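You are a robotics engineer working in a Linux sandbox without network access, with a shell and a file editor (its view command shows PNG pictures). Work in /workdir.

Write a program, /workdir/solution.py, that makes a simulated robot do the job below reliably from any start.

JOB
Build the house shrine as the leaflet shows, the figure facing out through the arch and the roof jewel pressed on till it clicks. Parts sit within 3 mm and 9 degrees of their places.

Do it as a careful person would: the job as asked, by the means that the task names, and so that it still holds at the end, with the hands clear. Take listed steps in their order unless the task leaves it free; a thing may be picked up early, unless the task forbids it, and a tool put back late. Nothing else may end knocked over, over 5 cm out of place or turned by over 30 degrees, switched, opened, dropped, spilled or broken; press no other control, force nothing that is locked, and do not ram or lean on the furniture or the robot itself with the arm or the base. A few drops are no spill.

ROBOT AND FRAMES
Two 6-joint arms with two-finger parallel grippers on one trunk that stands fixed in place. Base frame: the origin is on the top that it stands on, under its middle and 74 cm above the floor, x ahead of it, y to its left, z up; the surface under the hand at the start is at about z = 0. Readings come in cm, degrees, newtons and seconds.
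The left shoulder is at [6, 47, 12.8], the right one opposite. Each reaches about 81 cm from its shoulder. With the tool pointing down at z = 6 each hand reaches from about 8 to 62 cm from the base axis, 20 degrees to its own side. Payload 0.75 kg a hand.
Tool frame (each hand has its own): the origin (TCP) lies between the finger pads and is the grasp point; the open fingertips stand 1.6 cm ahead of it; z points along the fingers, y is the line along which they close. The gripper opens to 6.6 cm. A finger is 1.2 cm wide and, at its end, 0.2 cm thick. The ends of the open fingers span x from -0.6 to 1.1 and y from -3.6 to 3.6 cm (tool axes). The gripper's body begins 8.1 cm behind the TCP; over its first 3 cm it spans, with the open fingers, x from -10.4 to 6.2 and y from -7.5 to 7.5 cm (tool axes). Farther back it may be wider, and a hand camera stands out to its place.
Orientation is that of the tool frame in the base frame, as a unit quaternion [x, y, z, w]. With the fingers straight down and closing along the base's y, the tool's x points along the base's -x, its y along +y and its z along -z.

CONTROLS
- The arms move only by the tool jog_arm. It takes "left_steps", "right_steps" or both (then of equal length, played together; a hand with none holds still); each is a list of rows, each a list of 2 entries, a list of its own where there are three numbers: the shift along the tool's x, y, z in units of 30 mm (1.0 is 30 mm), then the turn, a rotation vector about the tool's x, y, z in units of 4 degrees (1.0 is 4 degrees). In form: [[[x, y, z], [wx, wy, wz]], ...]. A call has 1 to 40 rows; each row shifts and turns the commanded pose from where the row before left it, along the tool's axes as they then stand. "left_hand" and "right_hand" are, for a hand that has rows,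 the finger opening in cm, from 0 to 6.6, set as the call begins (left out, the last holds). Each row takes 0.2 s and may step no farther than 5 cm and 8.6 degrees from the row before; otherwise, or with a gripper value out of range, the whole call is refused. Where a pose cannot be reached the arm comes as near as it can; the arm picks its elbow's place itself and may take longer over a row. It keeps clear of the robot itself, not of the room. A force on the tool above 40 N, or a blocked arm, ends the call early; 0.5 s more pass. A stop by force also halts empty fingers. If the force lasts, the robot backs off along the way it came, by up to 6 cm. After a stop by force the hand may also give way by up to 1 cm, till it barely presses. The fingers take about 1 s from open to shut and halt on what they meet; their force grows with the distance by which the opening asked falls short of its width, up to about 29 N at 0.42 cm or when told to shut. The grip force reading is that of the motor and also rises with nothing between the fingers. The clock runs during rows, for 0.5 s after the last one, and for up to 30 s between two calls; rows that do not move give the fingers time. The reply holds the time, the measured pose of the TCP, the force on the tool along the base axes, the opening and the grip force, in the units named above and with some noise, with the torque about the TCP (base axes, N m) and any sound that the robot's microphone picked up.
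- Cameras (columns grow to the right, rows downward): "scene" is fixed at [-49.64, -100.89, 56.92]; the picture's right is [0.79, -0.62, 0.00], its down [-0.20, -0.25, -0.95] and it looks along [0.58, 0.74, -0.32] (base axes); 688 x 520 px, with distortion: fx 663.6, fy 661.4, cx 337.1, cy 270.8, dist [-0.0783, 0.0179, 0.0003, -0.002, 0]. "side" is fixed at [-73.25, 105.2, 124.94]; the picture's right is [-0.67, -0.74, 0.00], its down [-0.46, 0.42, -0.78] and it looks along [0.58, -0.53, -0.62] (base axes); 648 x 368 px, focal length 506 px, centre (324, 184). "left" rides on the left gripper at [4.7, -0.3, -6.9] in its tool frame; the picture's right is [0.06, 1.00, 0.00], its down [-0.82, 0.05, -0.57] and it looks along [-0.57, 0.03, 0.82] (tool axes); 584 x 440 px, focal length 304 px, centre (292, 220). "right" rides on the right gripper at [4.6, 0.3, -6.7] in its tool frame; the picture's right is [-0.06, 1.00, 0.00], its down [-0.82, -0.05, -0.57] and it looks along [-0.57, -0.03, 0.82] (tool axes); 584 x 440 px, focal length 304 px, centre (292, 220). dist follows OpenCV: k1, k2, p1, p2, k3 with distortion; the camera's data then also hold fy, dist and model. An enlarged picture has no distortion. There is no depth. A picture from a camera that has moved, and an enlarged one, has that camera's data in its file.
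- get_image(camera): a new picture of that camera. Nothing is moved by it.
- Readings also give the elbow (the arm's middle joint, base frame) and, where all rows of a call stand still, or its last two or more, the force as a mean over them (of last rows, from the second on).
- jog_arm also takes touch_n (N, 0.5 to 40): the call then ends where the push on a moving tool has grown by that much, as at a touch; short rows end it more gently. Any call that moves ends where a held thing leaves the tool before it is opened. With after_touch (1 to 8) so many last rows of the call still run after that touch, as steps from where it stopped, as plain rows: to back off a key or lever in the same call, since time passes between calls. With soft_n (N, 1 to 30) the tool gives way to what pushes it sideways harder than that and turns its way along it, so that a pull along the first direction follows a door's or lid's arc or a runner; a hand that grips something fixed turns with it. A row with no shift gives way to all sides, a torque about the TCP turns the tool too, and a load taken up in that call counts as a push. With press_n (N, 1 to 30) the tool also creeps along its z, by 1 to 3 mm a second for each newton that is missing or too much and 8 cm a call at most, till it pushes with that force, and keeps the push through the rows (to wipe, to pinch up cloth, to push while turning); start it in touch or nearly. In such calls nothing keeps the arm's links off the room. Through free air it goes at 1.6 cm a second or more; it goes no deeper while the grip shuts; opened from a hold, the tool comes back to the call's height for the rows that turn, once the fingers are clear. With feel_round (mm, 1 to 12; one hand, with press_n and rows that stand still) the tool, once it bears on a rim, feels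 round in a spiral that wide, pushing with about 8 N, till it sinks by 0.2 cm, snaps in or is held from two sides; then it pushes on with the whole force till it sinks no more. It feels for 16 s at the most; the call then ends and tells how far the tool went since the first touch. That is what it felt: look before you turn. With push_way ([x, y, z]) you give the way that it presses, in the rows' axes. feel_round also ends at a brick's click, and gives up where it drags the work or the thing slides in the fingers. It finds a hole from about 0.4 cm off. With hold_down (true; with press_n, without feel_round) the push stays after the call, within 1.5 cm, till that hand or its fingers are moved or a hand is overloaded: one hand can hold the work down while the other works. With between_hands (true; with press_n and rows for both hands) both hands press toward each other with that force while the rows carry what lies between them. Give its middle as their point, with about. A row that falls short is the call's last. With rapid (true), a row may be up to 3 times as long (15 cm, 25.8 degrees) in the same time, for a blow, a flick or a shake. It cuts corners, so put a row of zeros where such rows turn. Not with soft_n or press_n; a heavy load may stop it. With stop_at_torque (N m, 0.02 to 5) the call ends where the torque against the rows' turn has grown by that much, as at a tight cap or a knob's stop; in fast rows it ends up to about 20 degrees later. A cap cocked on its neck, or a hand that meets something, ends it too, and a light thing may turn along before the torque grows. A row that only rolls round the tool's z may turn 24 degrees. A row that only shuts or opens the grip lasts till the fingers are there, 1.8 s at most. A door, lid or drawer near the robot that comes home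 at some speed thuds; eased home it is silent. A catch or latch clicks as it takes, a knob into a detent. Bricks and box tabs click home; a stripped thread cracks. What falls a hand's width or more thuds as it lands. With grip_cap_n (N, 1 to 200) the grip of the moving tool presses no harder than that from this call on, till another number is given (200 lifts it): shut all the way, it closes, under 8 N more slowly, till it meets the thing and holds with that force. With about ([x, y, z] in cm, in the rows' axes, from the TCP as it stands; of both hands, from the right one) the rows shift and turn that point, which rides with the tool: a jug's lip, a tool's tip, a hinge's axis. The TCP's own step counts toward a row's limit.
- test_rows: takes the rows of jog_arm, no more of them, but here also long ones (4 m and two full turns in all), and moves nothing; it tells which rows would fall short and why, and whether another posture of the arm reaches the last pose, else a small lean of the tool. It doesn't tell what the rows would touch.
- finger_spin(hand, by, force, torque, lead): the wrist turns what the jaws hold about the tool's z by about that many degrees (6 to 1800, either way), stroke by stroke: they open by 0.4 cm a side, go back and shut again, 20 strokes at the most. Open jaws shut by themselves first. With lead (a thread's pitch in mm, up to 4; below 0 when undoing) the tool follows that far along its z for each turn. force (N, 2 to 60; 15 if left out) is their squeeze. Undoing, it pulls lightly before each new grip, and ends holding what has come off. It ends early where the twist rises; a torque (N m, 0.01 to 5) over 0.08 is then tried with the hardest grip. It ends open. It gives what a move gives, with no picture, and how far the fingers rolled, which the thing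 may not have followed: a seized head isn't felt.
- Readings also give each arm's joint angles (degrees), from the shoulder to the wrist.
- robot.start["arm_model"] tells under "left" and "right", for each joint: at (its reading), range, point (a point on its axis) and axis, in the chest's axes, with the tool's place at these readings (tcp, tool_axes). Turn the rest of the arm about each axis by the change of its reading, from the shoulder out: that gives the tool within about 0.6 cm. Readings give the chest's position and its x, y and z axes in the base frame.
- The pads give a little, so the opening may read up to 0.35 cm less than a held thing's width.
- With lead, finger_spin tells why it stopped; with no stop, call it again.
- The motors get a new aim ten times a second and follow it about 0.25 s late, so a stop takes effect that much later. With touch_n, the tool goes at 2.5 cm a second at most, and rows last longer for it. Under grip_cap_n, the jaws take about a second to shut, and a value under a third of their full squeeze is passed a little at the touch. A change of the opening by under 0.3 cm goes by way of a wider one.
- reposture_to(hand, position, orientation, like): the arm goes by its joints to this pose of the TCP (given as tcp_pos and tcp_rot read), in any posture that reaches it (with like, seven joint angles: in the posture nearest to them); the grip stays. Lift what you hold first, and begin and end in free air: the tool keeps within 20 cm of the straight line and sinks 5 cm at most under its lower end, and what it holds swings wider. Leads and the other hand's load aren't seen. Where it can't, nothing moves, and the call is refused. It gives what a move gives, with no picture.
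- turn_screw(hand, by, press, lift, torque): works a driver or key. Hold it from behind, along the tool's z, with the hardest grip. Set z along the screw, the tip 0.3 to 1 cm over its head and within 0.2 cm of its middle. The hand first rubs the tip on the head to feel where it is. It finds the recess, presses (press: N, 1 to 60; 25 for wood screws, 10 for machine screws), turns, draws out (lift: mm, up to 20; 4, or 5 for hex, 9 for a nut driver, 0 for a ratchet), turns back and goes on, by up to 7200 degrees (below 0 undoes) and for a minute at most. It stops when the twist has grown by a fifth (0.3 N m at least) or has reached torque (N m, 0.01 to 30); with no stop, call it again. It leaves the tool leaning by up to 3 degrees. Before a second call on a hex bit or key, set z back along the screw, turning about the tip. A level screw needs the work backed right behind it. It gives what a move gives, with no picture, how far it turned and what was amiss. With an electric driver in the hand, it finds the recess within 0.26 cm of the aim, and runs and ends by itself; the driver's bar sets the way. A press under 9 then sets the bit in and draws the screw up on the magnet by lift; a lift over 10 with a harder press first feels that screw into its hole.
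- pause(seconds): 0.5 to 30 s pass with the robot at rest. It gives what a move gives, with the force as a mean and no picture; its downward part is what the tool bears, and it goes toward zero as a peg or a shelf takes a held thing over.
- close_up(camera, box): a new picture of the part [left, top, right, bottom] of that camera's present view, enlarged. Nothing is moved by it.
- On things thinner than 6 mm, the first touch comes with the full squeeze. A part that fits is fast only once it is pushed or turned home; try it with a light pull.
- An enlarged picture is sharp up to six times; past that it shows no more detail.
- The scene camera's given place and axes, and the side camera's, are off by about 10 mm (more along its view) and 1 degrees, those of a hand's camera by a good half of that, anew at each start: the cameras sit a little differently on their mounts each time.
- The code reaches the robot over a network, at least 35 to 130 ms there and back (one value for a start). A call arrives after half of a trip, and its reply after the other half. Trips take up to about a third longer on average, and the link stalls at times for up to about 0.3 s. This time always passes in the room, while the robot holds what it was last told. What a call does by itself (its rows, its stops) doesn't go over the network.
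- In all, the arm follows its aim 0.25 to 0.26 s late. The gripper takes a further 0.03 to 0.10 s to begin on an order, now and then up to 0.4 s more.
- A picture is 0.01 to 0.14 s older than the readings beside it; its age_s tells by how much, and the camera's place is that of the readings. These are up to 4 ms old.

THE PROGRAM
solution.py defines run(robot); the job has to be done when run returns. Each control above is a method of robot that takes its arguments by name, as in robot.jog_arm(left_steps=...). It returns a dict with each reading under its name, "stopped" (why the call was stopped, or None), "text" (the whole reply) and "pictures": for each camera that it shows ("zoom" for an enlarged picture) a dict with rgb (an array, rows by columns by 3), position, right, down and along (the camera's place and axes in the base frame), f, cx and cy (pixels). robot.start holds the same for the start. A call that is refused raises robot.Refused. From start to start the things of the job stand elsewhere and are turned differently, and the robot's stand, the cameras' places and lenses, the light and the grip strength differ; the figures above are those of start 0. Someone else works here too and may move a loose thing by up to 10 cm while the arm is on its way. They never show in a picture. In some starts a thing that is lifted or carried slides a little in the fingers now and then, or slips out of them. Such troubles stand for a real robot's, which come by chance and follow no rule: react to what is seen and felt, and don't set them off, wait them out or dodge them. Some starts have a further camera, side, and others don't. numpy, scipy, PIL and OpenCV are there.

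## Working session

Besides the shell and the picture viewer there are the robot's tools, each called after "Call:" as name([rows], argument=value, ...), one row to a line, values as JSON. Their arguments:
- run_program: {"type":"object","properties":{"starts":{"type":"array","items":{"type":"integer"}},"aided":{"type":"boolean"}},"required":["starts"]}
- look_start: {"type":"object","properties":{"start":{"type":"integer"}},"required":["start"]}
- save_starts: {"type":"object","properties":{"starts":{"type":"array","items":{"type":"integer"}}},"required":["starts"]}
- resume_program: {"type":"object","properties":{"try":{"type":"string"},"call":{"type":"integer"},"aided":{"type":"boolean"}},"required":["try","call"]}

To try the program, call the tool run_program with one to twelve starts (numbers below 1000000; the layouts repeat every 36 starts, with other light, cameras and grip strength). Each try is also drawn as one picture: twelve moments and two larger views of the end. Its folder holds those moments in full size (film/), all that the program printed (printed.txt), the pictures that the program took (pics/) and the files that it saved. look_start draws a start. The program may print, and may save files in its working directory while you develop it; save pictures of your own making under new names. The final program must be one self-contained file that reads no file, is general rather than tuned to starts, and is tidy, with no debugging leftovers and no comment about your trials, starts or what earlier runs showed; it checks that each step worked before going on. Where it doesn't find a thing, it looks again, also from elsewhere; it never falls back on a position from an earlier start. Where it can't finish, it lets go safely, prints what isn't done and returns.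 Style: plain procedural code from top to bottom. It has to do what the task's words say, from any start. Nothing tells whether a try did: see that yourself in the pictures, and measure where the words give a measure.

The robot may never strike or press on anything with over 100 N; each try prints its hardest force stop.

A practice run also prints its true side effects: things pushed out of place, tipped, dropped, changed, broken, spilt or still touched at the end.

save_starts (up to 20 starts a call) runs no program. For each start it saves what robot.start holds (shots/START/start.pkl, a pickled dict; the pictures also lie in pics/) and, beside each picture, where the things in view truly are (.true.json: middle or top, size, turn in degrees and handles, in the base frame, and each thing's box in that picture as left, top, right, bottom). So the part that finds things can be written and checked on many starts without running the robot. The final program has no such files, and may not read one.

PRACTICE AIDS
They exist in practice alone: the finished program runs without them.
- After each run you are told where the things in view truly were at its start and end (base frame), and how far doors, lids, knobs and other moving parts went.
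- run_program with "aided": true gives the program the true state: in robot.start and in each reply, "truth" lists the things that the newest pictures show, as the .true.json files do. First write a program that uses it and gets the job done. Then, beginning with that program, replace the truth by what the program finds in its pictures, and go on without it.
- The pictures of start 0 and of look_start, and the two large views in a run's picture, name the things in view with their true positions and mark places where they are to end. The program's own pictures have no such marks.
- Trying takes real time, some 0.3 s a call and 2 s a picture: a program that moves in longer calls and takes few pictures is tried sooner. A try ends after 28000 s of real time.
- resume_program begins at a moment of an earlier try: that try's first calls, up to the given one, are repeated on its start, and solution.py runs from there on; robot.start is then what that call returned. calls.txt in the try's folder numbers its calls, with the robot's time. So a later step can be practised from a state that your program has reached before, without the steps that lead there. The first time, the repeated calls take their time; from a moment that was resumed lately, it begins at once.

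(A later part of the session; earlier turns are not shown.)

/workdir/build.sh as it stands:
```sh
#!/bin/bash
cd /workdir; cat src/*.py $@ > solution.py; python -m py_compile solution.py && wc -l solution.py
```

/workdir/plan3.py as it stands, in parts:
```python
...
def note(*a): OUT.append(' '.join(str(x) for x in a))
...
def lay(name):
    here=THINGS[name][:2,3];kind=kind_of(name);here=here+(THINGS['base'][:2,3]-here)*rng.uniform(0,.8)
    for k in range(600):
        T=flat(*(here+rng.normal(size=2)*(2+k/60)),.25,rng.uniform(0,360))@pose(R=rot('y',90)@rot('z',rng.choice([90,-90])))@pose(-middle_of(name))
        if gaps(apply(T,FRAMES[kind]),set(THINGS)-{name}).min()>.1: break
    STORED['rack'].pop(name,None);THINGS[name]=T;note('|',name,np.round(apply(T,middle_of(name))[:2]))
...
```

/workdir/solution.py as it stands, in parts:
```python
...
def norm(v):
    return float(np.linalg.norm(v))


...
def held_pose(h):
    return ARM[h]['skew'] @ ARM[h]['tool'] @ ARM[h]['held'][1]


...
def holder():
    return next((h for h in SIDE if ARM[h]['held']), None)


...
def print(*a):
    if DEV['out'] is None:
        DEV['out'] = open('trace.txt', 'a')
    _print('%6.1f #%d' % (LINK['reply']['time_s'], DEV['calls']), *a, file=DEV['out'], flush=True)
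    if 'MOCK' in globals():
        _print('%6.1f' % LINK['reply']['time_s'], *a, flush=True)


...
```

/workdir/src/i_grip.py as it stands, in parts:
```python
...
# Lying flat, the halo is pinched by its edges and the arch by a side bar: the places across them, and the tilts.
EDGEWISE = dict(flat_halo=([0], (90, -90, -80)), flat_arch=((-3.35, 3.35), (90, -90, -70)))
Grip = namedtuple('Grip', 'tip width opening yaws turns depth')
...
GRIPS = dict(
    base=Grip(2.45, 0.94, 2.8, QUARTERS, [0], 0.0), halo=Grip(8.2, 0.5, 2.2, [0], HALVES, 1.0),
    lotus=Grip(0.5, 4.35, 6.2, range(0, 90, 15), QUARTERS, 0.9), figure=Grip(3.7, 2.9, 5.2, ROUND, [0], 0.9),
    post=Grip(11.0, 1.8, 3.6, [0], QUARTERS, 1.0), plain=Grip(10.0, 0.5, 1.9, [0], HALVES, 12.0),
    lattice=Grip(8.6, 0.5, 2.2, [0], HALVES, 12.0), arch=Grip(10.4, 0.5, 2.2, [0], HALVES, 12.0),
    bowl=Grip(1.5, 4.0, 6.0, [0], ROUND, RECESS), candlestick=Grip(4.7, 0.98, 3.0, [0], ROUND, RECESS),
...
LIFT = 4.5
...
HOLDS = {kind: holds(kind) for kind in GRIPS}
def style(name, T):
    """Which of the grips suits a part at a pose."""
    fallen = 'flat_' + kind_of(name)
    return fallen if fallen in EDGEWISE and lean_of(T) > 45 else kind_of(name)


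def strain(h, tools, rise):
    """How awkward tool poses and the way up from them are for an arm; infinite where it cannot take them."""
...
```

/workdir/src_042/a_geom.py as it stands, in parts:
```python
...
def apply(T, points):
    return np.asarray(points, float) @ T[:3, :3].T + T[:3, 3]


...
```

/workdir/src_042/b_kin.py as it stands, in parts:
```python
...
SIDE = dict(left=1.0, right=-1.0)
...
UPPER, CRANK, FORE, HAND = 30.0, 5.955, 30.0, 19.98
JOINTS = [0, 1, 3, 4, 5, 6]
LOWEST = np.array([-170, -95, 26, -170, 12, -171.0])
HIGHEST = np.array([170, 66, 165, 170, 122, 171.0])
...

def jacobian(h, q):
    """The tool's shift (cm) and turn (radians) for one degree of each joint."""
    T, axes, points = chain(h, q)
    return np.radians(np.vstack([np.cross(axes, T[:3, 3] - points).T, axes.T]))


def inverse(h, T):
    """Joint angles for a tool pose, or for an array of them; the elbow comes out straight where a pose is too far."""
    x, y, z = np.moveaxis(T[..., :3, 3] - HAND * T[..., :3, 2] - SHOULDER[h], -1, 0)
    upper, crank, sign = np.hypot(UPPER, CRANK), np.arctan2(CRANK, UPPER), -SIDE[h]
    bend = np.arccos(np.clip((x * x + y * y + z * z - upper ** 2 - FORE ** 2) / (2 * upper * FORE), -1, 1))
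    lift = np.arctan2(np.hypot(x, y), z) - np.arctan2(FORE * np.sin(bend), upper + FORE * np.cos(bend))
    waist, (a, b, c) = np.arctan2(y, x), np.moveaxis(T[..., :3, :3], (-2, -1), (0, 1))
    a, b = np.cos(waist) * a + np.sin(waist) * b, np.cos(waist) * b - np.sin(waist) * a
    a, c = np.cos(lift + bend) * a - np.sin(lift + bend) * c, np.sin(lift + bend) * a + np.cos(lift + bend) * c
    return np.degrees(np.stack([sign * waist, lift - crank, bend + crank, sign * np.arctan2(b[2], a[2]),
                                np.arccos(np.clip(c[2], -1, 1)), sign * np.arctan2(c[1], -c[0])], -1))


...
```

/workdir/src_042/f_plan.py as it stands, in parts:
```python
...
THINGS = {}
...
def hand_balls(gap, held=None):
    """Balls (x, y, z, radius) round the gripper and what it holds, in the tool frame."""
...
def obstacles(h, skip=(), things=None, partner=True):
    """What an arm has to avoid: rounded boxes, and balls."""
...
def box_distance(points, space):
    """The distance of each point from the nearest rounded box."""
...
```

```bash
cd /workdir && cat plan3.py | head -60; cat exp/log.py | head -150
```

```text
"""planning-only rehearsal: python plan.py LAYOUT..."""
import sys,time,traceback
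import dev
from layouts import *
G=dev.__dict__
OUT=[]
rng=np.random.default_rng(0)
def note(*a): OUT.append(' '.join(str(x) for x in a))
def play_(h,commands,rest=2,**o):
    arm=ARM[h]
    for q in commands:
        tr,ft=body_room(forward(h,q))
        if slack(h,q)<-4 and q[2]>20: note('LIMIT',h,np.round(q))
        if ft<-.5: W['foot']=min(W.get('foot',0),round(float(ft),1))
        arm.update(q=np.array(q),command=np.array(q),tool=forward(h,q))
    if h+'_hand' in o: arm['gap']=o[h+'_hand'] or GRIPS[W.get('style') or kind_of(W['name'])].width-.1
    W['t']+=.2*(len(commands)+rest)+.6
    return True
G['permitted']=lambda h,legs:True;G['play']=play_;G['BAND'][:]=0;G['DRAG'][:]=0
G['sight']=lambda h,name:True
G['skewed_look']=lambda h,points,give:dict(partner=ARM[other(h)]['q'].copy(),hand=[])
def gauge_(name,views,guess,doubt,held,least,yaws=(0,)):
    if held: return guess
    return nudge(guess,rng.normal(size=6)*(.04,.04,.03,.008,.008,.008))
G['gauge']=gauge_
G['look']=lambda h,p=None:dict(T=camera(h)['T'])
def examine_(name,T):
    if not watch(bounds(name,T,1.),far=(30,45),rise=(50,75),skip=[name]+list(STORED.get(name,{}))): note('NOWATCH',name)
    return [],nudge(T,rng.normal(size=6)*(.3,.3,0,0,0,.02))
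G['examine']=examine_
def press_(h,f): LINK['clicked']=ARM[h]['held'][0]=='jewel'
G['press']=press_
def feed_(h,seat): glide(h,goal_of(h,seat),.7);return True
G['feed_panel']=feed_
if os.environ.get('FAST'):
    def observe_(h,name,T,stay,move,give=1.): return []
    G['observe']=observe_
def wrap_(name,f):
    inner=G[name];G[name]=lambda *a,**k:f(inner,*a,**k)
def face_(inner,h,*a,**k):
    r=inner(h,*a,**k)
    if not r: note('noface',W.get('name'),h)
    return r
wrap_('face',face_)
def go_(inner,h,*a,**k):
    r=inner(h,*a,**k)
    if not r: note('nogo',W.get('name'),h,len(a))
    return r
wrap_('go',go_)
def grasp_(inner,name,target,rise):
    W['name']=name;c=choose_grip(name,target,rise,THINGS)[0]
    if c>4: note('cost',name,round(c,1))
    h=inner(name,target,rise);ft=body_room(ARM[h]['tool'])[1]
    if ft<.5: note('foot',name,round(ft,1))
    return h
wrap_('grasp',grasp_)
def aside_(inner,name,site):
    r=inner(name,site);note('aside' if r else 'NOASIDE',name);return r
wrap_('shift_aside',aside_)
def site_(inner,*a):


# ---- development logging (not part of the final program)
import os, resource, pickle, time, traceback, zlib
np.set_printoptions(precision=2, suppress=True, linewidth=200)
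DEV = dict(calls=0, n=0, out=None)
DEG = np.array([1, 1, 1, 57.296, 57.296, 57.296])
_print = print


def print(*a):
    if DEV['out'] is None:
        DEV['out'] = open('trace.txt', 'a')
    _print('%6.1f #%d' % (LINK['reply']['time_s'], DEV['calls']), *a, file=DEV['out'], flush=True)
    if 'MOCK' in globals():
        _print('%6.1f' % LINK['reply']['time_s'], *a, flush=True)


class Counted:
    def __init__(s, robot):
        s.r, s.start, s.Refused = robot, robot.start, robot.Refused

    def __getattr__(s, k):
        def f(**a):
            r = getattr(s.r, k)(**a)
            DEV['calls'] += 1
            extra = [l for l in r['text'].split('\n') if not l.startswith(('left_', 'right_', 'chest', 'time_s'))]
            if k == 'jog_arm' and (r['stopped'] or any('sound' in l or 'hear' in l or 'click' in l or 'thud' in l for l in extra)):
                print('   !!', (r['stopped'] or '')[:90], [l for l in extra if 'heard' in l])
                DEV['score'] += '!' if r['stopped'] else '~'
            if k == 'jog_arm' and 'out of reach' in r['text']:
                print('   ?? short', [l[:200] for l in extra if 'out of reach' in l], [np.round(ARM[h]['q']) for h in SIDE])
                DEV['score'] += '?'
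            return r
        return f


def slim(v):
    return {k: (cv2.imencode('.jpg', x, [1, 93, cv2.IMWRITE_JPEG_SAMPLING_FACTOR, cv2.IMWRITE_JPEG_SAMPLING_FACTOR_444])[1] if k == 'img' else x)
            for k, x in v.items() if k not in ('layers', 'hand')}


def state():
    return dict(ARM=ARM, SHOULDER=SHOULDER, THINGS=THINGS, STORED=STORED, ROOM=ROOM, SEEN=SEEN, LOST=LOST, calls=DEV['calls'])


def checkpoint(tag):
    pickle.dump(state(), open('state_%s.pkl' % tag.replace(' ', ''), 'wb'))
    if 'MOCK' in globals():
        pickle.dump(MOCK.__dict__, open('mock_%s.pkl' % tag.replace(' ', ''), 'wb'))
    print('CHECKPOINT', tag, 'cpu %.0f' % time.process_time())


def load_state(path):
    S = pickle.load(open(path, 'rb'))
    for h in SIDE:
        ARM[h].update(S['ARM'][h])
        SHOULDER[h][:] = S['SHOULDER'][h]
    for k in ('THINGS', 'STORED', 'ROOM', 'SEEN', 'LOST'):
        globals()[k].clear()
        globals()[k].update(S[k])
    DEV['calls'] = S['calls']


def record(kind, **data):
    DEV['n'] += 1
    os.makedirs('rec', exist_ok=True)
    pickle.dump(dict(data, kind=kind), open('rec/%03d_%s_%s.pkl' % (DEV['n'], kind, data.get('name', '').replace(' ', '')), 'wb'))
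    return DEV['n']


def wrapped(name):
    def put_in(f):
        inner = globals()[name]
        globals()[name] = lambda *a, **k: f(inner, *a, **k)
    return put_in


def miss_of(h, goal):
    point, tool = ARM[h]['stance']['point'], ARM[h]['tool']
    R = THINGS['base'][:3, :3] if 'base' in THINGS else np.eye(3)
    return np.r_[(apply(tool, point) - apply(goal, point)) @ R, np.degrees(between(goal, tool)[3:]) @ R]


@wrapped('gauge')
def _(inner, name, views, guess, doubt, held, least, yaws=(0,)):
    before, vs, seen = pickle.dumps(state()), [dict(slim(v), hands=[T for _, T in v['hand']]) for v in views], {}
    old = globals()['fit']

    def spy(views, bodies, *a):
        C = old(views, bodies, *a)
        seen.update(part=bodies[0], C=C, views=views, bodies=bodies)
        return C
    globals()['fit'] = spy
    T = inner(name, views, guess, doubt, held, least, yaws)
    globals()['fit'] = old
    n = record('gauge', name=name, views=vs, guess=guess, doubt=doubt, yaws=yaws, held=held, least=least, state=before, T=T)
    part, marks = seen['part'], ''.join('+' if v.get('anchored') else '-' for v in views)
    if len(seen['bodies']) > 1:
        B, seat = inv(THINGS['base']), seat_of(name)
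        off = between(B @ seat, B @ nearest_turn(name, part['T'], seat)) * DEG
        tops = [apply(B @ THINGS[s], (0, 0, 13))[:2] - SEATS[s][:2, 3] for s in PANELS.get(name, [])]
        print('  gauge', n, name, marks, 'OK' if T is not None else 'LOW', '%.2f' % part['share'], np.round(part['counts'][:, 0] / np.maximum(part['counts'][:, 1], 1), 2),
              'moved', between(B @ guess, B @ part['T']) * DEG, 'off', off, 'sd', np.sqrt(np.diag(seen['C'])[:3]) * 10, *tops)
    else:
        print('  gauge', n, name, 'FAILED', marks)
    return T


@wrapped('examine')
def _(inner, name, T):
    before = pickle.dumps(state())
    old = globals()['recognise']

    def spy(views, *a):
        b = old(views, *a)
        print('  examined', name, np.round(b['T'][:3, 3], 2), round(yaw_of(b['T']), 1), len(views), 'share %.2f suits %.2f' % (b['share'], b['suits']))
        return b
    globals()['recognise'] = spy
    try:
        views, found = inner(name, T)
    finally:
        globals()['recognise'] = old
    record('examine', name=name, views=[slim(v) for v in views], guess=T, T=found, state=before)
    return views, found


@wrapped('peaks')
def _(inner, cells, name, *a):
    score, T = inner(cells, name, *a)
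    if a:
        print(name, 'peak %.2f' % score, T[:2, 3])
    return score, T


@wrapped('sight')
def _(inner, h, name):
    owner = owner_of(name)
    T, before, seen = THINGS[owner], pickle.dumps(state()), {}
    old = globals()['locate']

    def spy(views, *a):
        seen.update(view=slim(views[0]), found=old(views, *a))
        return seen['found']
    globals()['locate'] = spy
    there = inner(h, name)
    globals()['locate'] = old
    n = record('sight', name=name, h=h, views=[seen['view']], state=before, T=seen['found']['T'])
    print('  sight', n, name, h, there, 'share %.2f suits %.2f' % (seen['found']['share'], seen['found']['suits']), between(T, seen['found']['T']) * DEG)
    return there
```

```bash
cd /workdir && sed -n 60,140p plan3.py
```

```text
def site_(inner,*a):
    r=inner(*a);note('site',np.round(r[0][:2,3]),round(wrap(yaw_of(r[0])-yaw_of(THINGS['base']))));return r
wrap_('building_site',site_)
G['print']=lambda *a:note('PRINT',*a)

G['find_again']=lambda name:None

G['locate']=lambda v,m,T,*a:dict(T=T,share=1)
def close_(inner,h,name,T,hold):
    W['style']=style(name,T);r=inner(h,name,T,hold);W['style']=None
    if name in FLAT: note('close',h[0],round(180-lean_of(ARM[h]['tool'])),r)
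    return r
wrap_('close_on',close_)
def meet_(inner,h,s):
    t=time.process_time();T,hold=inner(h,s);note('meet',np.round(T[:3,3]),round(lean_of(T)),'q',np.round(inverse(h,T@inv(ARM[h]['held'][1]))),'%.1fs'%(time.process_time()-t));return T,hold
wrap_('meeting',meet_)
def drag_(inner,name):
    W['moved']=None;inner(name)
    if W['moved'] is not None: THINGS[name]=moved(THINGS[name],W['moved'])
    note('drag',W['moved'] is not None)
wrap_('drag_clear',drag_)
def straight_(inner,h,A,B):
    if abs(norm((B-A)[:2,3])-6)<.01: W['moved']=(B-A)[:3,3]
    return inner(h,A,B)
wrap_('straight',straight_)
def lay(name):
    here=THINGS[name][:2,3];kind=kind_of(name);here=here+(THINGS['base'][:2,3]-here)*rng.uniform(0,.8)
    for k in range(600):
        T=flat(*(here+rng.normal(size=2)*(2+k/60)),.25,rng.uniform(0,360))@pose(R=rot('y',90)@rot('z',rng.choice([90,-90])))@pose(-middle_of(name))
        if gaps(apply(T,FRAMES[kind]),set(THINGS)-{name}).min()>.1: break
    STORED['rack'].pop(name,None);THINGS[name]=T;note('|',name,np.round(apply(T,middle_of(name))[:2]))
for arg in sys.argv[1:]:
    s=int(arg);layout(s%36);rng=np.random.default_rng(s);W=dict(t=0);OUT.clear();LINK['clicked']=False;LOST.clear();t0=time.process_time()
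    prepare_site();OUT.clear();res=''
    for name in SEATS:
        if name in ('halo','lattice 1','arch'):
            lay(name);W['name']=name
            try:
                h=fetch(name);h=hand_over(h,seat_of(name));res+=' '+name[:2]+'+'
                carry(h,seat_of(name),seat_rise(name),(0,0,GRIPS[kind_of(name)].depth+2.8))
            except Exception as e: res+=' '+name[:2]+'F';note('FAILED',repr(e),*([] if isinstance(e,Trouble) else [traceback.format_exc()]))
            for h in SIDE: ARM[h]['held']=None
            for h in SIDE: park(h)
        STORED[owner_of(name)].pop(name) if owner_of(name)!=name else 0
        STORED['base'][name]=SEATS[name];put('base',THINGS['base'])
    import resource
    print(s,res,'cpu %d'%(time.process_time()-t0),'MB',resource.getrusage(0).ru_maxrss//1024,'; '.join(OUT).replace('; |','\n     '),flush=True)
```

```bash
cd /workdir && python - <<'E'
s=open('plan3.py').read()
i,j=s.index("def drag_"),s.index("def lay(")
s=s[:i]+s[j:]
s=s.replace("dict(T=T,share=1)","dict(T=T,share=1,suits=-norm(T-held_pose(holder())))\nG['merit']=lambda b,o:0").replace("('halo','lattice 1','arch')","('halo','arch')")
open('plan3.py','w').write(s)
E
(OMP_NUM_THREADS=1 FAST=1 python plan3.py 1 2 3 4 > /tmp/p1.txt 2>&1 &) ; OMP_NUM_THREADS=1 FAST=1 python plan3.py 5 6 7 8 | cut -c1-200; sleep 3; cut -c1-200 /tmp/p1.txt; ./build.sh; python -m pyflakes solution.py 2>&1 | head; python - <<'E'
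import ast,re
s=open('/workdir/solution.py').read()
t=ast.parse(s)
names=[n.name for n in t.body if isinstance(n,(ast.FunctionDef,ast.ClassDef))]
for n in t.body:
    if isinstance(n,ast.Assign):
        names+=[x.id for tg in n.targets for x in ast.walk(tg) if isinstance(x,ast.Name)]
print([n for n in names if len(re.findall(r'\b'+n+r'\b',s))<2], max(len(l) for l in s.split('\n')))
E
```

```text
5  haF arF cpu 12 MB 269 | halo [ 30. -30.]; NOASIDE halo; NOASIDE halo; NOASIDE halo; cost halo inf; FAILED Trouble('no grip on the halo is within reach')
      arch [ 30. -19.]; NOASIDE arch; NOASIDE arch; NOASIDE arch; cost arch inf; FAILED Trouble('no grip on the arch is within reach')
6  haF arF cpu 12 MB 272 | halo [ 25. -20.]; NOASIDE halo; NOASIDE halo; NOASIDE halo; cost halo inf; FAILED Trouble('no grip on the halo is within reach')
      arch [ 23. -19.]; NOASIDE arch; NOASIDE arch; NOASIDE arch; cost arch inf; FAILED Trouble('no grip on the arch is within reach')
7  haF arF cpu 9 MB 272 | halo [ 37. -46.]; NOASIDE halo; NOASIDE halo; NOASIDE halo; cost halo inf; FAILED Trouble('no grip on the halo is within reach')
      arch [ 26. -19.]; NOASIDE arch; NOASIDE arch; NOASIDE arch; cost arch inf; FAILED Trouble('no grip on the arch is within reach')
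8  haF ar+ cpu 12 MB 272 | halo [ 30. -28.]; NOASIDE halo; NOASIDE halo; NOASIDE halo; cost halo inf; FAILED Trouble('no grip on the halo is within reach')
      arch [ 27. -24.]; cost arch 20.5; close r 1 True; meet [25.  2. 21.] 21 q [48. 30. 67. 70. 80. 86.] 0.2s; close l 32 True
1  ha+ arF cpu 11 MB 260 | halo [ 26. -18.]; cost halo 23.5; close r 11 True; meet [33.  6.  6.] 12 q [45. 48. 61. 71. 79. 74.] 0.2s; close l 16 True
      arch [ 43. -16.]; NOASIDE arch; NOASIDE arch; NOASIDE arch; cost arch inf; FAILED Trouble('no grip on the arch is within reach')
2  ha+ ar+ cpu 12 MB 270 | halo [ 42. -35.]; cost halo 21.0; close r 1 True; meet [22. 15. 19.] 22 q [ 84.  28.  70. -64.  36.  74.] 0.1s; close l 22 True
      arch [ 45. -28.]; cost arch 20.5; close r 1 True; meet [19. 12. 17.] 21 q [ 60.  40.  57.  69.  86. -96.] 0.1s; close l 33 True
3  haF ar+ cpu 11 MB 274 | halo [ 32. -22.]; NOASIDE halo; NOASIDE halo; NOASIDE halo; cost halo inf; FAILED Trouble('no grip on the halo is within reach')
      arch [ 30. -17.]; cost arch 20.5; close r 1 True; meet [33. 13. 26.] 21 q [ 60.  26.  63.  51.  37. 123.] 0.2s; close l 32 True
4  ha+ ar+ cpu 13 MB 274 | halo [ 25. -18.]; cost halo 24.1; close r 1 True; meet [24.  1. 19.] 21 q [ 51.  14.  92.  75.  63. -98.] 0.2s; close l 24 True
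      arch [ 22. -16.]; cost arch 23.7; close r 21 True; meet [24. 19. 20.] 5 q [  83.   32.   62.  -57.   44. -113.] 0.2s; close l 25 True
2370 solution.py
python3.13: No module named pyflakes
['jacobian', 'JOINTS'] 154
```

```bash
cd /workdir && grep -n "jacobian\|JOINTS" exp/log.py dev.py mock.py plan.py | head -5; python - <<'E'
def sub(f,a,b):
    s=open(f).read(); assert s.count(a)==1,(f,a,s.count(a)); open(f,'w').write(s.replace(a,b))
sub('src/i_grip.py',"flat_halo=([0], (90, -90, -80)), flat_arch=((-3.35, 3.35), (90, -90, -70))","flat_halo=([0], (90, -90, -75, -60, 75, 60)), flat_arch=((-3.35, 3.35), (90, -90, -70, -55, 70, 55))")
E
(OMP_NUM_THREADS=1 FAST=1 python plan3.py 1 2 3 4 > /tmp/p1.txt 2>&1 &) ; OMP_NUM_THREADS=1 FAST=1 python plan3.py 5 6 7 8 | cut -c1-200; sleep 3; cut -c1-200 /tmp/p1.txt; sed -n '/^BLOCKS/,/^$/p' src/d_models.py; grep -n "halo\|arch" src/d_models.py
```

```text
5  haF arF cpu 12 MB 268 | halo [ 30. -30.]; NOASIDE halo; NOASIDE halo; NOASIDE halo; cost halo inf; FAILED Trouble('no grip on the halo is within reach')
      arch [ 30. -19.]; NOASIDE arch; NOASIDE arch; NOASIDE arch; cost arch inf; FAILED Trouble('no grip on the arch is within reach')
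6  haF arF cpu 15 MB 268 | halo [ 25. -20.]; cost halo 22.1; close r 14 True; FAILED Trouble('the hands cannot meet to pass the halo')
      arch [ 23. -19.]; NOASIDE arch; NOASIDE arch; NOASIDE arch; cost arch inf; FAILED Trouble('no grip on the arch is within reach')
7  haF arF cpu 9 MB 268 | halo [ 37. -46.]; NOASIDE halo; NOASIDE halo; NOASIDE halo; cost halo inf; FAILED Trouble('no grip on the halo is within reach')
      arch [ 26. -19.]; NOASIDE arch; NOASIDE arch; NOASIDE arch; cost arch inf; FAILED Trouble('no grip on the arch is within reach')
8  haF ar+ cpu 12 MB 268 | halo [ 30. -28.]; NOASIDE halo; NOASIDE halo; NOASIDE halo; cost halo inf; FAILED Trouble('no grip on the halo is within reach')
      arch [ 27. -24.]; cost arch 20.5; close r 1 True; meet [26.  8. 28.] 21 q [  73.    9.   85.  -49.   27. -126.] 0.2s; close l 42 True
1  haF arF cpu 13 MB 260 | halo [ 26. -18.]; cost halo 22.1; close r 31 True; FAILED Trouble('the hands cannot meet to pass the halo')
      arch [ 43. -16.]; NOASIDE arch; NOASIDE arch; NOASIDE arch; cost arch inf; FAILED Trouble('no grip on the arch is within reach')
2  haF ar+ cpu 13 MB 263 | halo [ 42. -35.]; cost halo 20.6; close r 16 True; FAILED Trouble('the hands cannot meet to pass the halo')
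      arch [ 45. -28.]; cost arch 20.5; close r 1 True; meet [19.  2. 24.] 21 q [ 55.  15.  84.  70.  84. -97.] 0.1s; close l 32 True
3  haF ar+ cpu 11 MB 267 | halo [ 32. -22.]; NOASIDE halo; NOASIDE halo; NOASIDE halo; cost halo inf; FAILED Trouble('no grip on the halo is within reach')
      arch [ 30. -17.]; cost arch 20.5; close r 1 True; meet [26. 15. 26.] 22 q [  81.   27.   62.  -41.   32. -135.] 0.2s; close l 33 True
BLOCKS = dict(
    base=[(7.5, 9.8, 0, DECK, 0)], halo=[(2.75, 0.25, 1, 8.5, 0), (1.4, 0.2, 0, 11.2, 0)], lotus=[(2.2, 2.2, 0, 1.7, 2.2), (0.4, 0.4, 0, 2.6, 0)],
    figure=[(1.7, 1.5, 0, 5.6, 1.2), (0.9, 0.9, 0, 7.4, 0.9)], post=[(0.9, 0.9, 1, 13, 0), (0.4, 0.4, 0, 14, 0)],
    plain=[(3.95, 0.25, 0, 11.8, 0)], lattice=[(3.95, 0.25, 0, 11.8, 0)], arch=[(3.95, 0.25, 0, 11.8, 0)],
    bowl=[(2, 2, 0, 2.8, 2)], candlestick=[(1.2, 1.2, 0, 1.2, 1.2), (1, 1, 0, 4.4, 1), (0.5, 0.5, 0, 6.4, 0.5)],
    lid=[(1.9, 1.9, 0, 1.4, 1.9), (0.65, 0.65, 0, 3, 0.65)], ceiling=[(6.2, 6.2, 0, 1, 0), (1.5, 1.5, 0, 2.4, 0)],
    roof=[(8.2, 8.2, 0, 1.5, 0), (4, 4, 0, 3, 0), (1.7, 1.7, 0, 5.1, 0), (0.3, 0.3, 0, 6, 0.3)], jewel=[(1.15, 1.15, 0, 3.3, 1.15)],
    rack=[(4.7, 10.8, 0, 1.8, 0)], holder=[(9.9, 2.9, 0, 2, 0)], leaflet=[(0.3, 21.2, 0, 30.2, 0)])

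48:    halo=[solid([(i * a * share, j * b, z) for a, z in LEAF for share, b in ((1, 0.15), (0.55, 0.21)) for i, j in CORNERS], 'gold', False),
58:    arch=[solid([(s * x, y, z) for a, b, z in PANEL for x in (a, 2.75) for y in (-b, b)], 'gold') for s in (-1, 1)]
77:    base=[(7.5, 9.8, 0, DECK, 0)], halo=[(2.75, 0.25, 1, 8.5, 0), (1.4, 0.2, 0, 11.2, 0)], lotus=[(2.2, 2.2, 0, 1.7, 2.2), (0.4, 0.4, 0, 2.6, 0)],
79:    plain=[(3.95, 0.25, 0, 11.8, 0)], lattice=[(3.95, 0.25, 0, 11.8, 0)], arch=[(3.95, 0.25, 0, 11.8, 0)],
87:    rack={'halo': flat(0, -8.92, 1), 'plain': flat(0, -4.38, 0.6), 'lattice 1': flat(0, 0.03, 0.6), 'arch': flat(0, 4.43, 0.6),
```

```bash
cd /workdir && python - <<'E'
def sub(f,a,b):
    s=open(f).read(); assert s.count(a)==1,(f,a,s.count(a)); open(f,'w').write(s.replace(a,b))
sub('src/i_grip.py',"flat_halo=([0], (90, -90, -75, -60, 75, 60)), flat_arch=((-3.35, 3.35), (90, -90, -70, -55, 70, 55))","flat_halo=([0], (90, -90, -80)), flat_arch=((-3.35, 3.35), (90, -90, -70))")
s=open('plan3.py').read()
s=s.replace("lay(name);W['name']=name\n","""lay(name);W['name']=name
            T=THINGS[name];k=style(name,T);tools=T@HOLDS[k];st=np.min([strain(h,tools,LIFT) for h in SIDE],0).ravel();bl=hand_balls(GRIPS[k].opening)
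            txt=[]
            for tool,c in zip(tools.reshape(-1,4,4),st):
                pts=apply(tool,bl[:,:3]);ds={n:box_distance(pts,obstacles('left',things={n:P},partner=False))-bl[:,3] for n,P in THINGS.items() if n!=name}
                n=min(ds,key=lambda n:ds[n].min());txt.append('%.0f %s %.1f %s'%(c,n,ds[n].min(),'body' if bl[ds[n].argmin(),3]>1 else 'tip'))
            note([t for t in txt if not t.startswith('inf')])
""")
open('plan4.py','w').write(s)
E
(OMP_NUM_THREADS=1 FAST=1 python plan4.py 1 3 8 > /tmp/p1.txt 2>&1 &) ; OMP_NUM_THREADS=1 FAST=1 python plan4.py 5 6 7 | sed 's/NOASIDE [a-z]*; //g'| cut -c1-330; sleep 3; cat /tmp/p1.txt | sed 's/NOASIDE [a-z]*; //g' | cut -c1-330
```

```text
5  haF arF cpu 12 MB 274 | halo [ 30. -30.]; ['0 arch -1.8 body', '0 arch -1.7 body', '0 arch -1.9 body']; cost halo inf; FAILED Trouble('no grip on the halo is within reach')
      arch [ 30. -19.]; ['0 rack -0.5 tip', '0 post 3 -0.8 body', '0 post 3 -1.2 body', '0 post 3 -1.3 body', '0 rack -0.5 tip', '0 rack -0.4 tip']; cost arch inf; FAILED Trouble('no grip on the arch is within reach')
6  haF arF cpu 12 MB 278 | halo [ 25. -20.]; ['0 lattice 2 -0.8 body', '0 lattice 2 -1.4 body', '0 lattice 2 -0.0 body']; cost halo inf; FAILED Trouble('no grip on the halo is within reach')
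      arch [ 23. -19.]; ['0 rack -0.5 tip', '0 post 4 0.2 body', '0 candlestick 1 -0.4 body', '0 post 4 0.2 body', '0 rack -0.5 tip', '0 rack -0.5 tip']; cost arch inf; FAILED Trouble('no grip on the arch is within reach')
7  haF arF cpu 9 MB 278 | halo [ 37. -46.]; ['0 rack -0.3 tip']; cost halo inf; FAILED Trouble('no grip on the halo is within reach')
      arch [ 26. -19.]; ['0 candlestick 1 0.1 body', '0 candlestick 1 0.1 tip', '0 lattice 2 -0.8 body', '0 candlestick 1 -0.3 tip', '0 bowl -0.2 tip', '0 candlestick 1 0.1 tip']; cost arch inf; FAILED Trouble('no grip on the arch is within reach')
1  ha+ arF cpu 11 MB 272 | halo [ 26. -18.]; ['0 lid 0.2 tip', '0 lid 0.1 tip', '0 lid 0.3 tip']; cost halo 23.5; close r 11 True; meet [33.  6.  6.] 12 q [45. 48. 61. 71. 79. 74.] 0.1s; close l 16 True
      arch [ 43. -16.]; ['0 candlestick 1 -0.8 body', '0 candlestick 1 -0.2 body', '0 candlestick 1 -0.5 tip', '0 candlestick 1 -0.5 body', '0 candlestick 1 -0.5 body', '0 candlestick 1 -1.2 tip']; cost arch inf; FAILED Trouble('no grip on the arch is within reach')
3  haF ar+ cpu 11 MB 272 | halo [ 32. -22.]; ['0 arch -1.2 body', '0 lattice 1 -1.0 body', '0 arch -2.2 body']; cost halo inf; FAILED Trouble('no grip on the halo is within reach')
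      arch [ 30. -17.]; ['0 post 4 0.3 body', '0 rack -0.6 tip', '0 rack -0.6 tip', '0 rack -0.5 tip', '0 jewel 3.5 tip', '0 jewel 1.6 body']; cost arch 20.5; close r 1 True; meet [19. 15. 28.] 21 q [ 73.  19.  71.  48.  33. 127.] 0.1s; close l 32 True
8  haF ar+ cpu 12 MB 272 | halo [ 30. -28.]; ['0 arch -2.0 body', '1 figure -1.2 tip', '1 figure -1.4 tip']; cost halo inf; FAILED Trouble('no grip on the halo is within reach')
      arch [ 27. -24.]; ['0 candlestick 2 2.5 body', '0 post 4 5.6 body', '0 bowl 5.2 body', '0 bowl 6.3 body', '0 post 4 1.8 body', '0 rack 3.8 body']; cost arch 20.5; close r 1 True; meet [29. 17. 19.] 21 q [  78.   34.   64.  -67.   43. -102.] 0.2s; close l 32 True
```

```bash
cd /workdir && python - <<'E'
f='src/b_kin.py';s=open(f).read()
s=s.replace("JOINTS = [0, 1, 3, 4, 5, 6]\n","")
i,j=s.index('def jacobian'),s.index('def inverse')
open(f,'w').write(s[:i]+s[j:])
E
cp -r src src_043; (OMP_NUM_THREADS=1 FAST=1 python plan.py 11 > /tmp/p1.txt 2>&1 &) ; OMP_NUM_THREADS=1 FAST=1 python plan.py 27 | cut -c1-300; sleep 2; cut -c1-300 /tmp/p1.txt; ./build.sh exp/log.py; tail -60 exp/log.py; du -sh runs; df -h . | tail -1
```

```text
27 t 1128 cpu 21  | site [22. -5.] 12; aside figure; aside candlestick 1
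11 t 1095 cpu 20  | site [22. -3.] 12; aside candlestick 1
2621 solution.py
def _(inner):
    site, blockers = inner()
    print('site', THINGS['base'][:2, 3], round(yaw_of(THINGS['base'])), '->', site[:2, 3], round(yaw_of(site)), blockers)
    return site, blockers


@wrapped('seat_part')
def _(inner, name):
    if DEV.get('parts') and kind_of(name) not in DEV['parts'] or name in STORED['base']:
        return
    if LINK['reply']['time_s'] > DEV['limit']:
        raise Trouble('time limit')
    print('=====', name)
    DEV['score'] += ' ' + name[:2]
    try:
        inner(name)
    except Exception:
        print(traceback.format_exc())
        raise
    checkpoint(name)
    if name == DEV.get('last'):
        raise Trouble('last part')


@wrapped('prepare_site')
def _(inner):
    if not STORED['base']:
        checkpoint('survey')
        inner()
        checkpoint('site')


@wrapped('connect')
def _(inner, robot):
    if DEV.get('resume'):
        LINK['robot'], LINK['reply'] = robot, robot.start
    else:
        inner(robot)


@wrapped('learn_arms')
def _(inner):
    if not DEV.get('resume'):
        return inner()
    load_state(DEV['resume'])
    take_in(LINK['robot'].start)
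    return []


@wrapped('run')
def _(inner, robot):
    DEV.update(score='', limit=DEV.get('limit', 3000))
    tag = os.environ.get('FROM')
    if tag:
        MOCK.__dict__.update(pickle.load(open('mock_%s.pkl' % tag.replace(' ', ''), 'rb')))
        MOCK.cpu = 0
        MOCK.start.update(MOCK.reply())
        DEV.update(resume='state_%s.pkl' % tag.replace(' ', ''), last=os.environ.get('TO'))
    inner(Counted(robot))
    _print('built', len(STORED['base']), LINK['clicked'], DEV['score'], 'cpu %.0f' % time.process_time(), 'MB', resource.getrusage(0).ru_maxrss // 1024)
6.2G	runs
/dev/vda        252G  8.0G   74G  10% /
```

```bash
cd /workdir && ls runs | tail -4 && wc -l solution.py && diff -r src src_043 && cat src/*.py exp/log.py | cmp - solution.py && echo same; pgrep -fa python | head
```

```text
042_start8032
042_start8033
042_start8034
042_start8035
2621 solution.py
same
```

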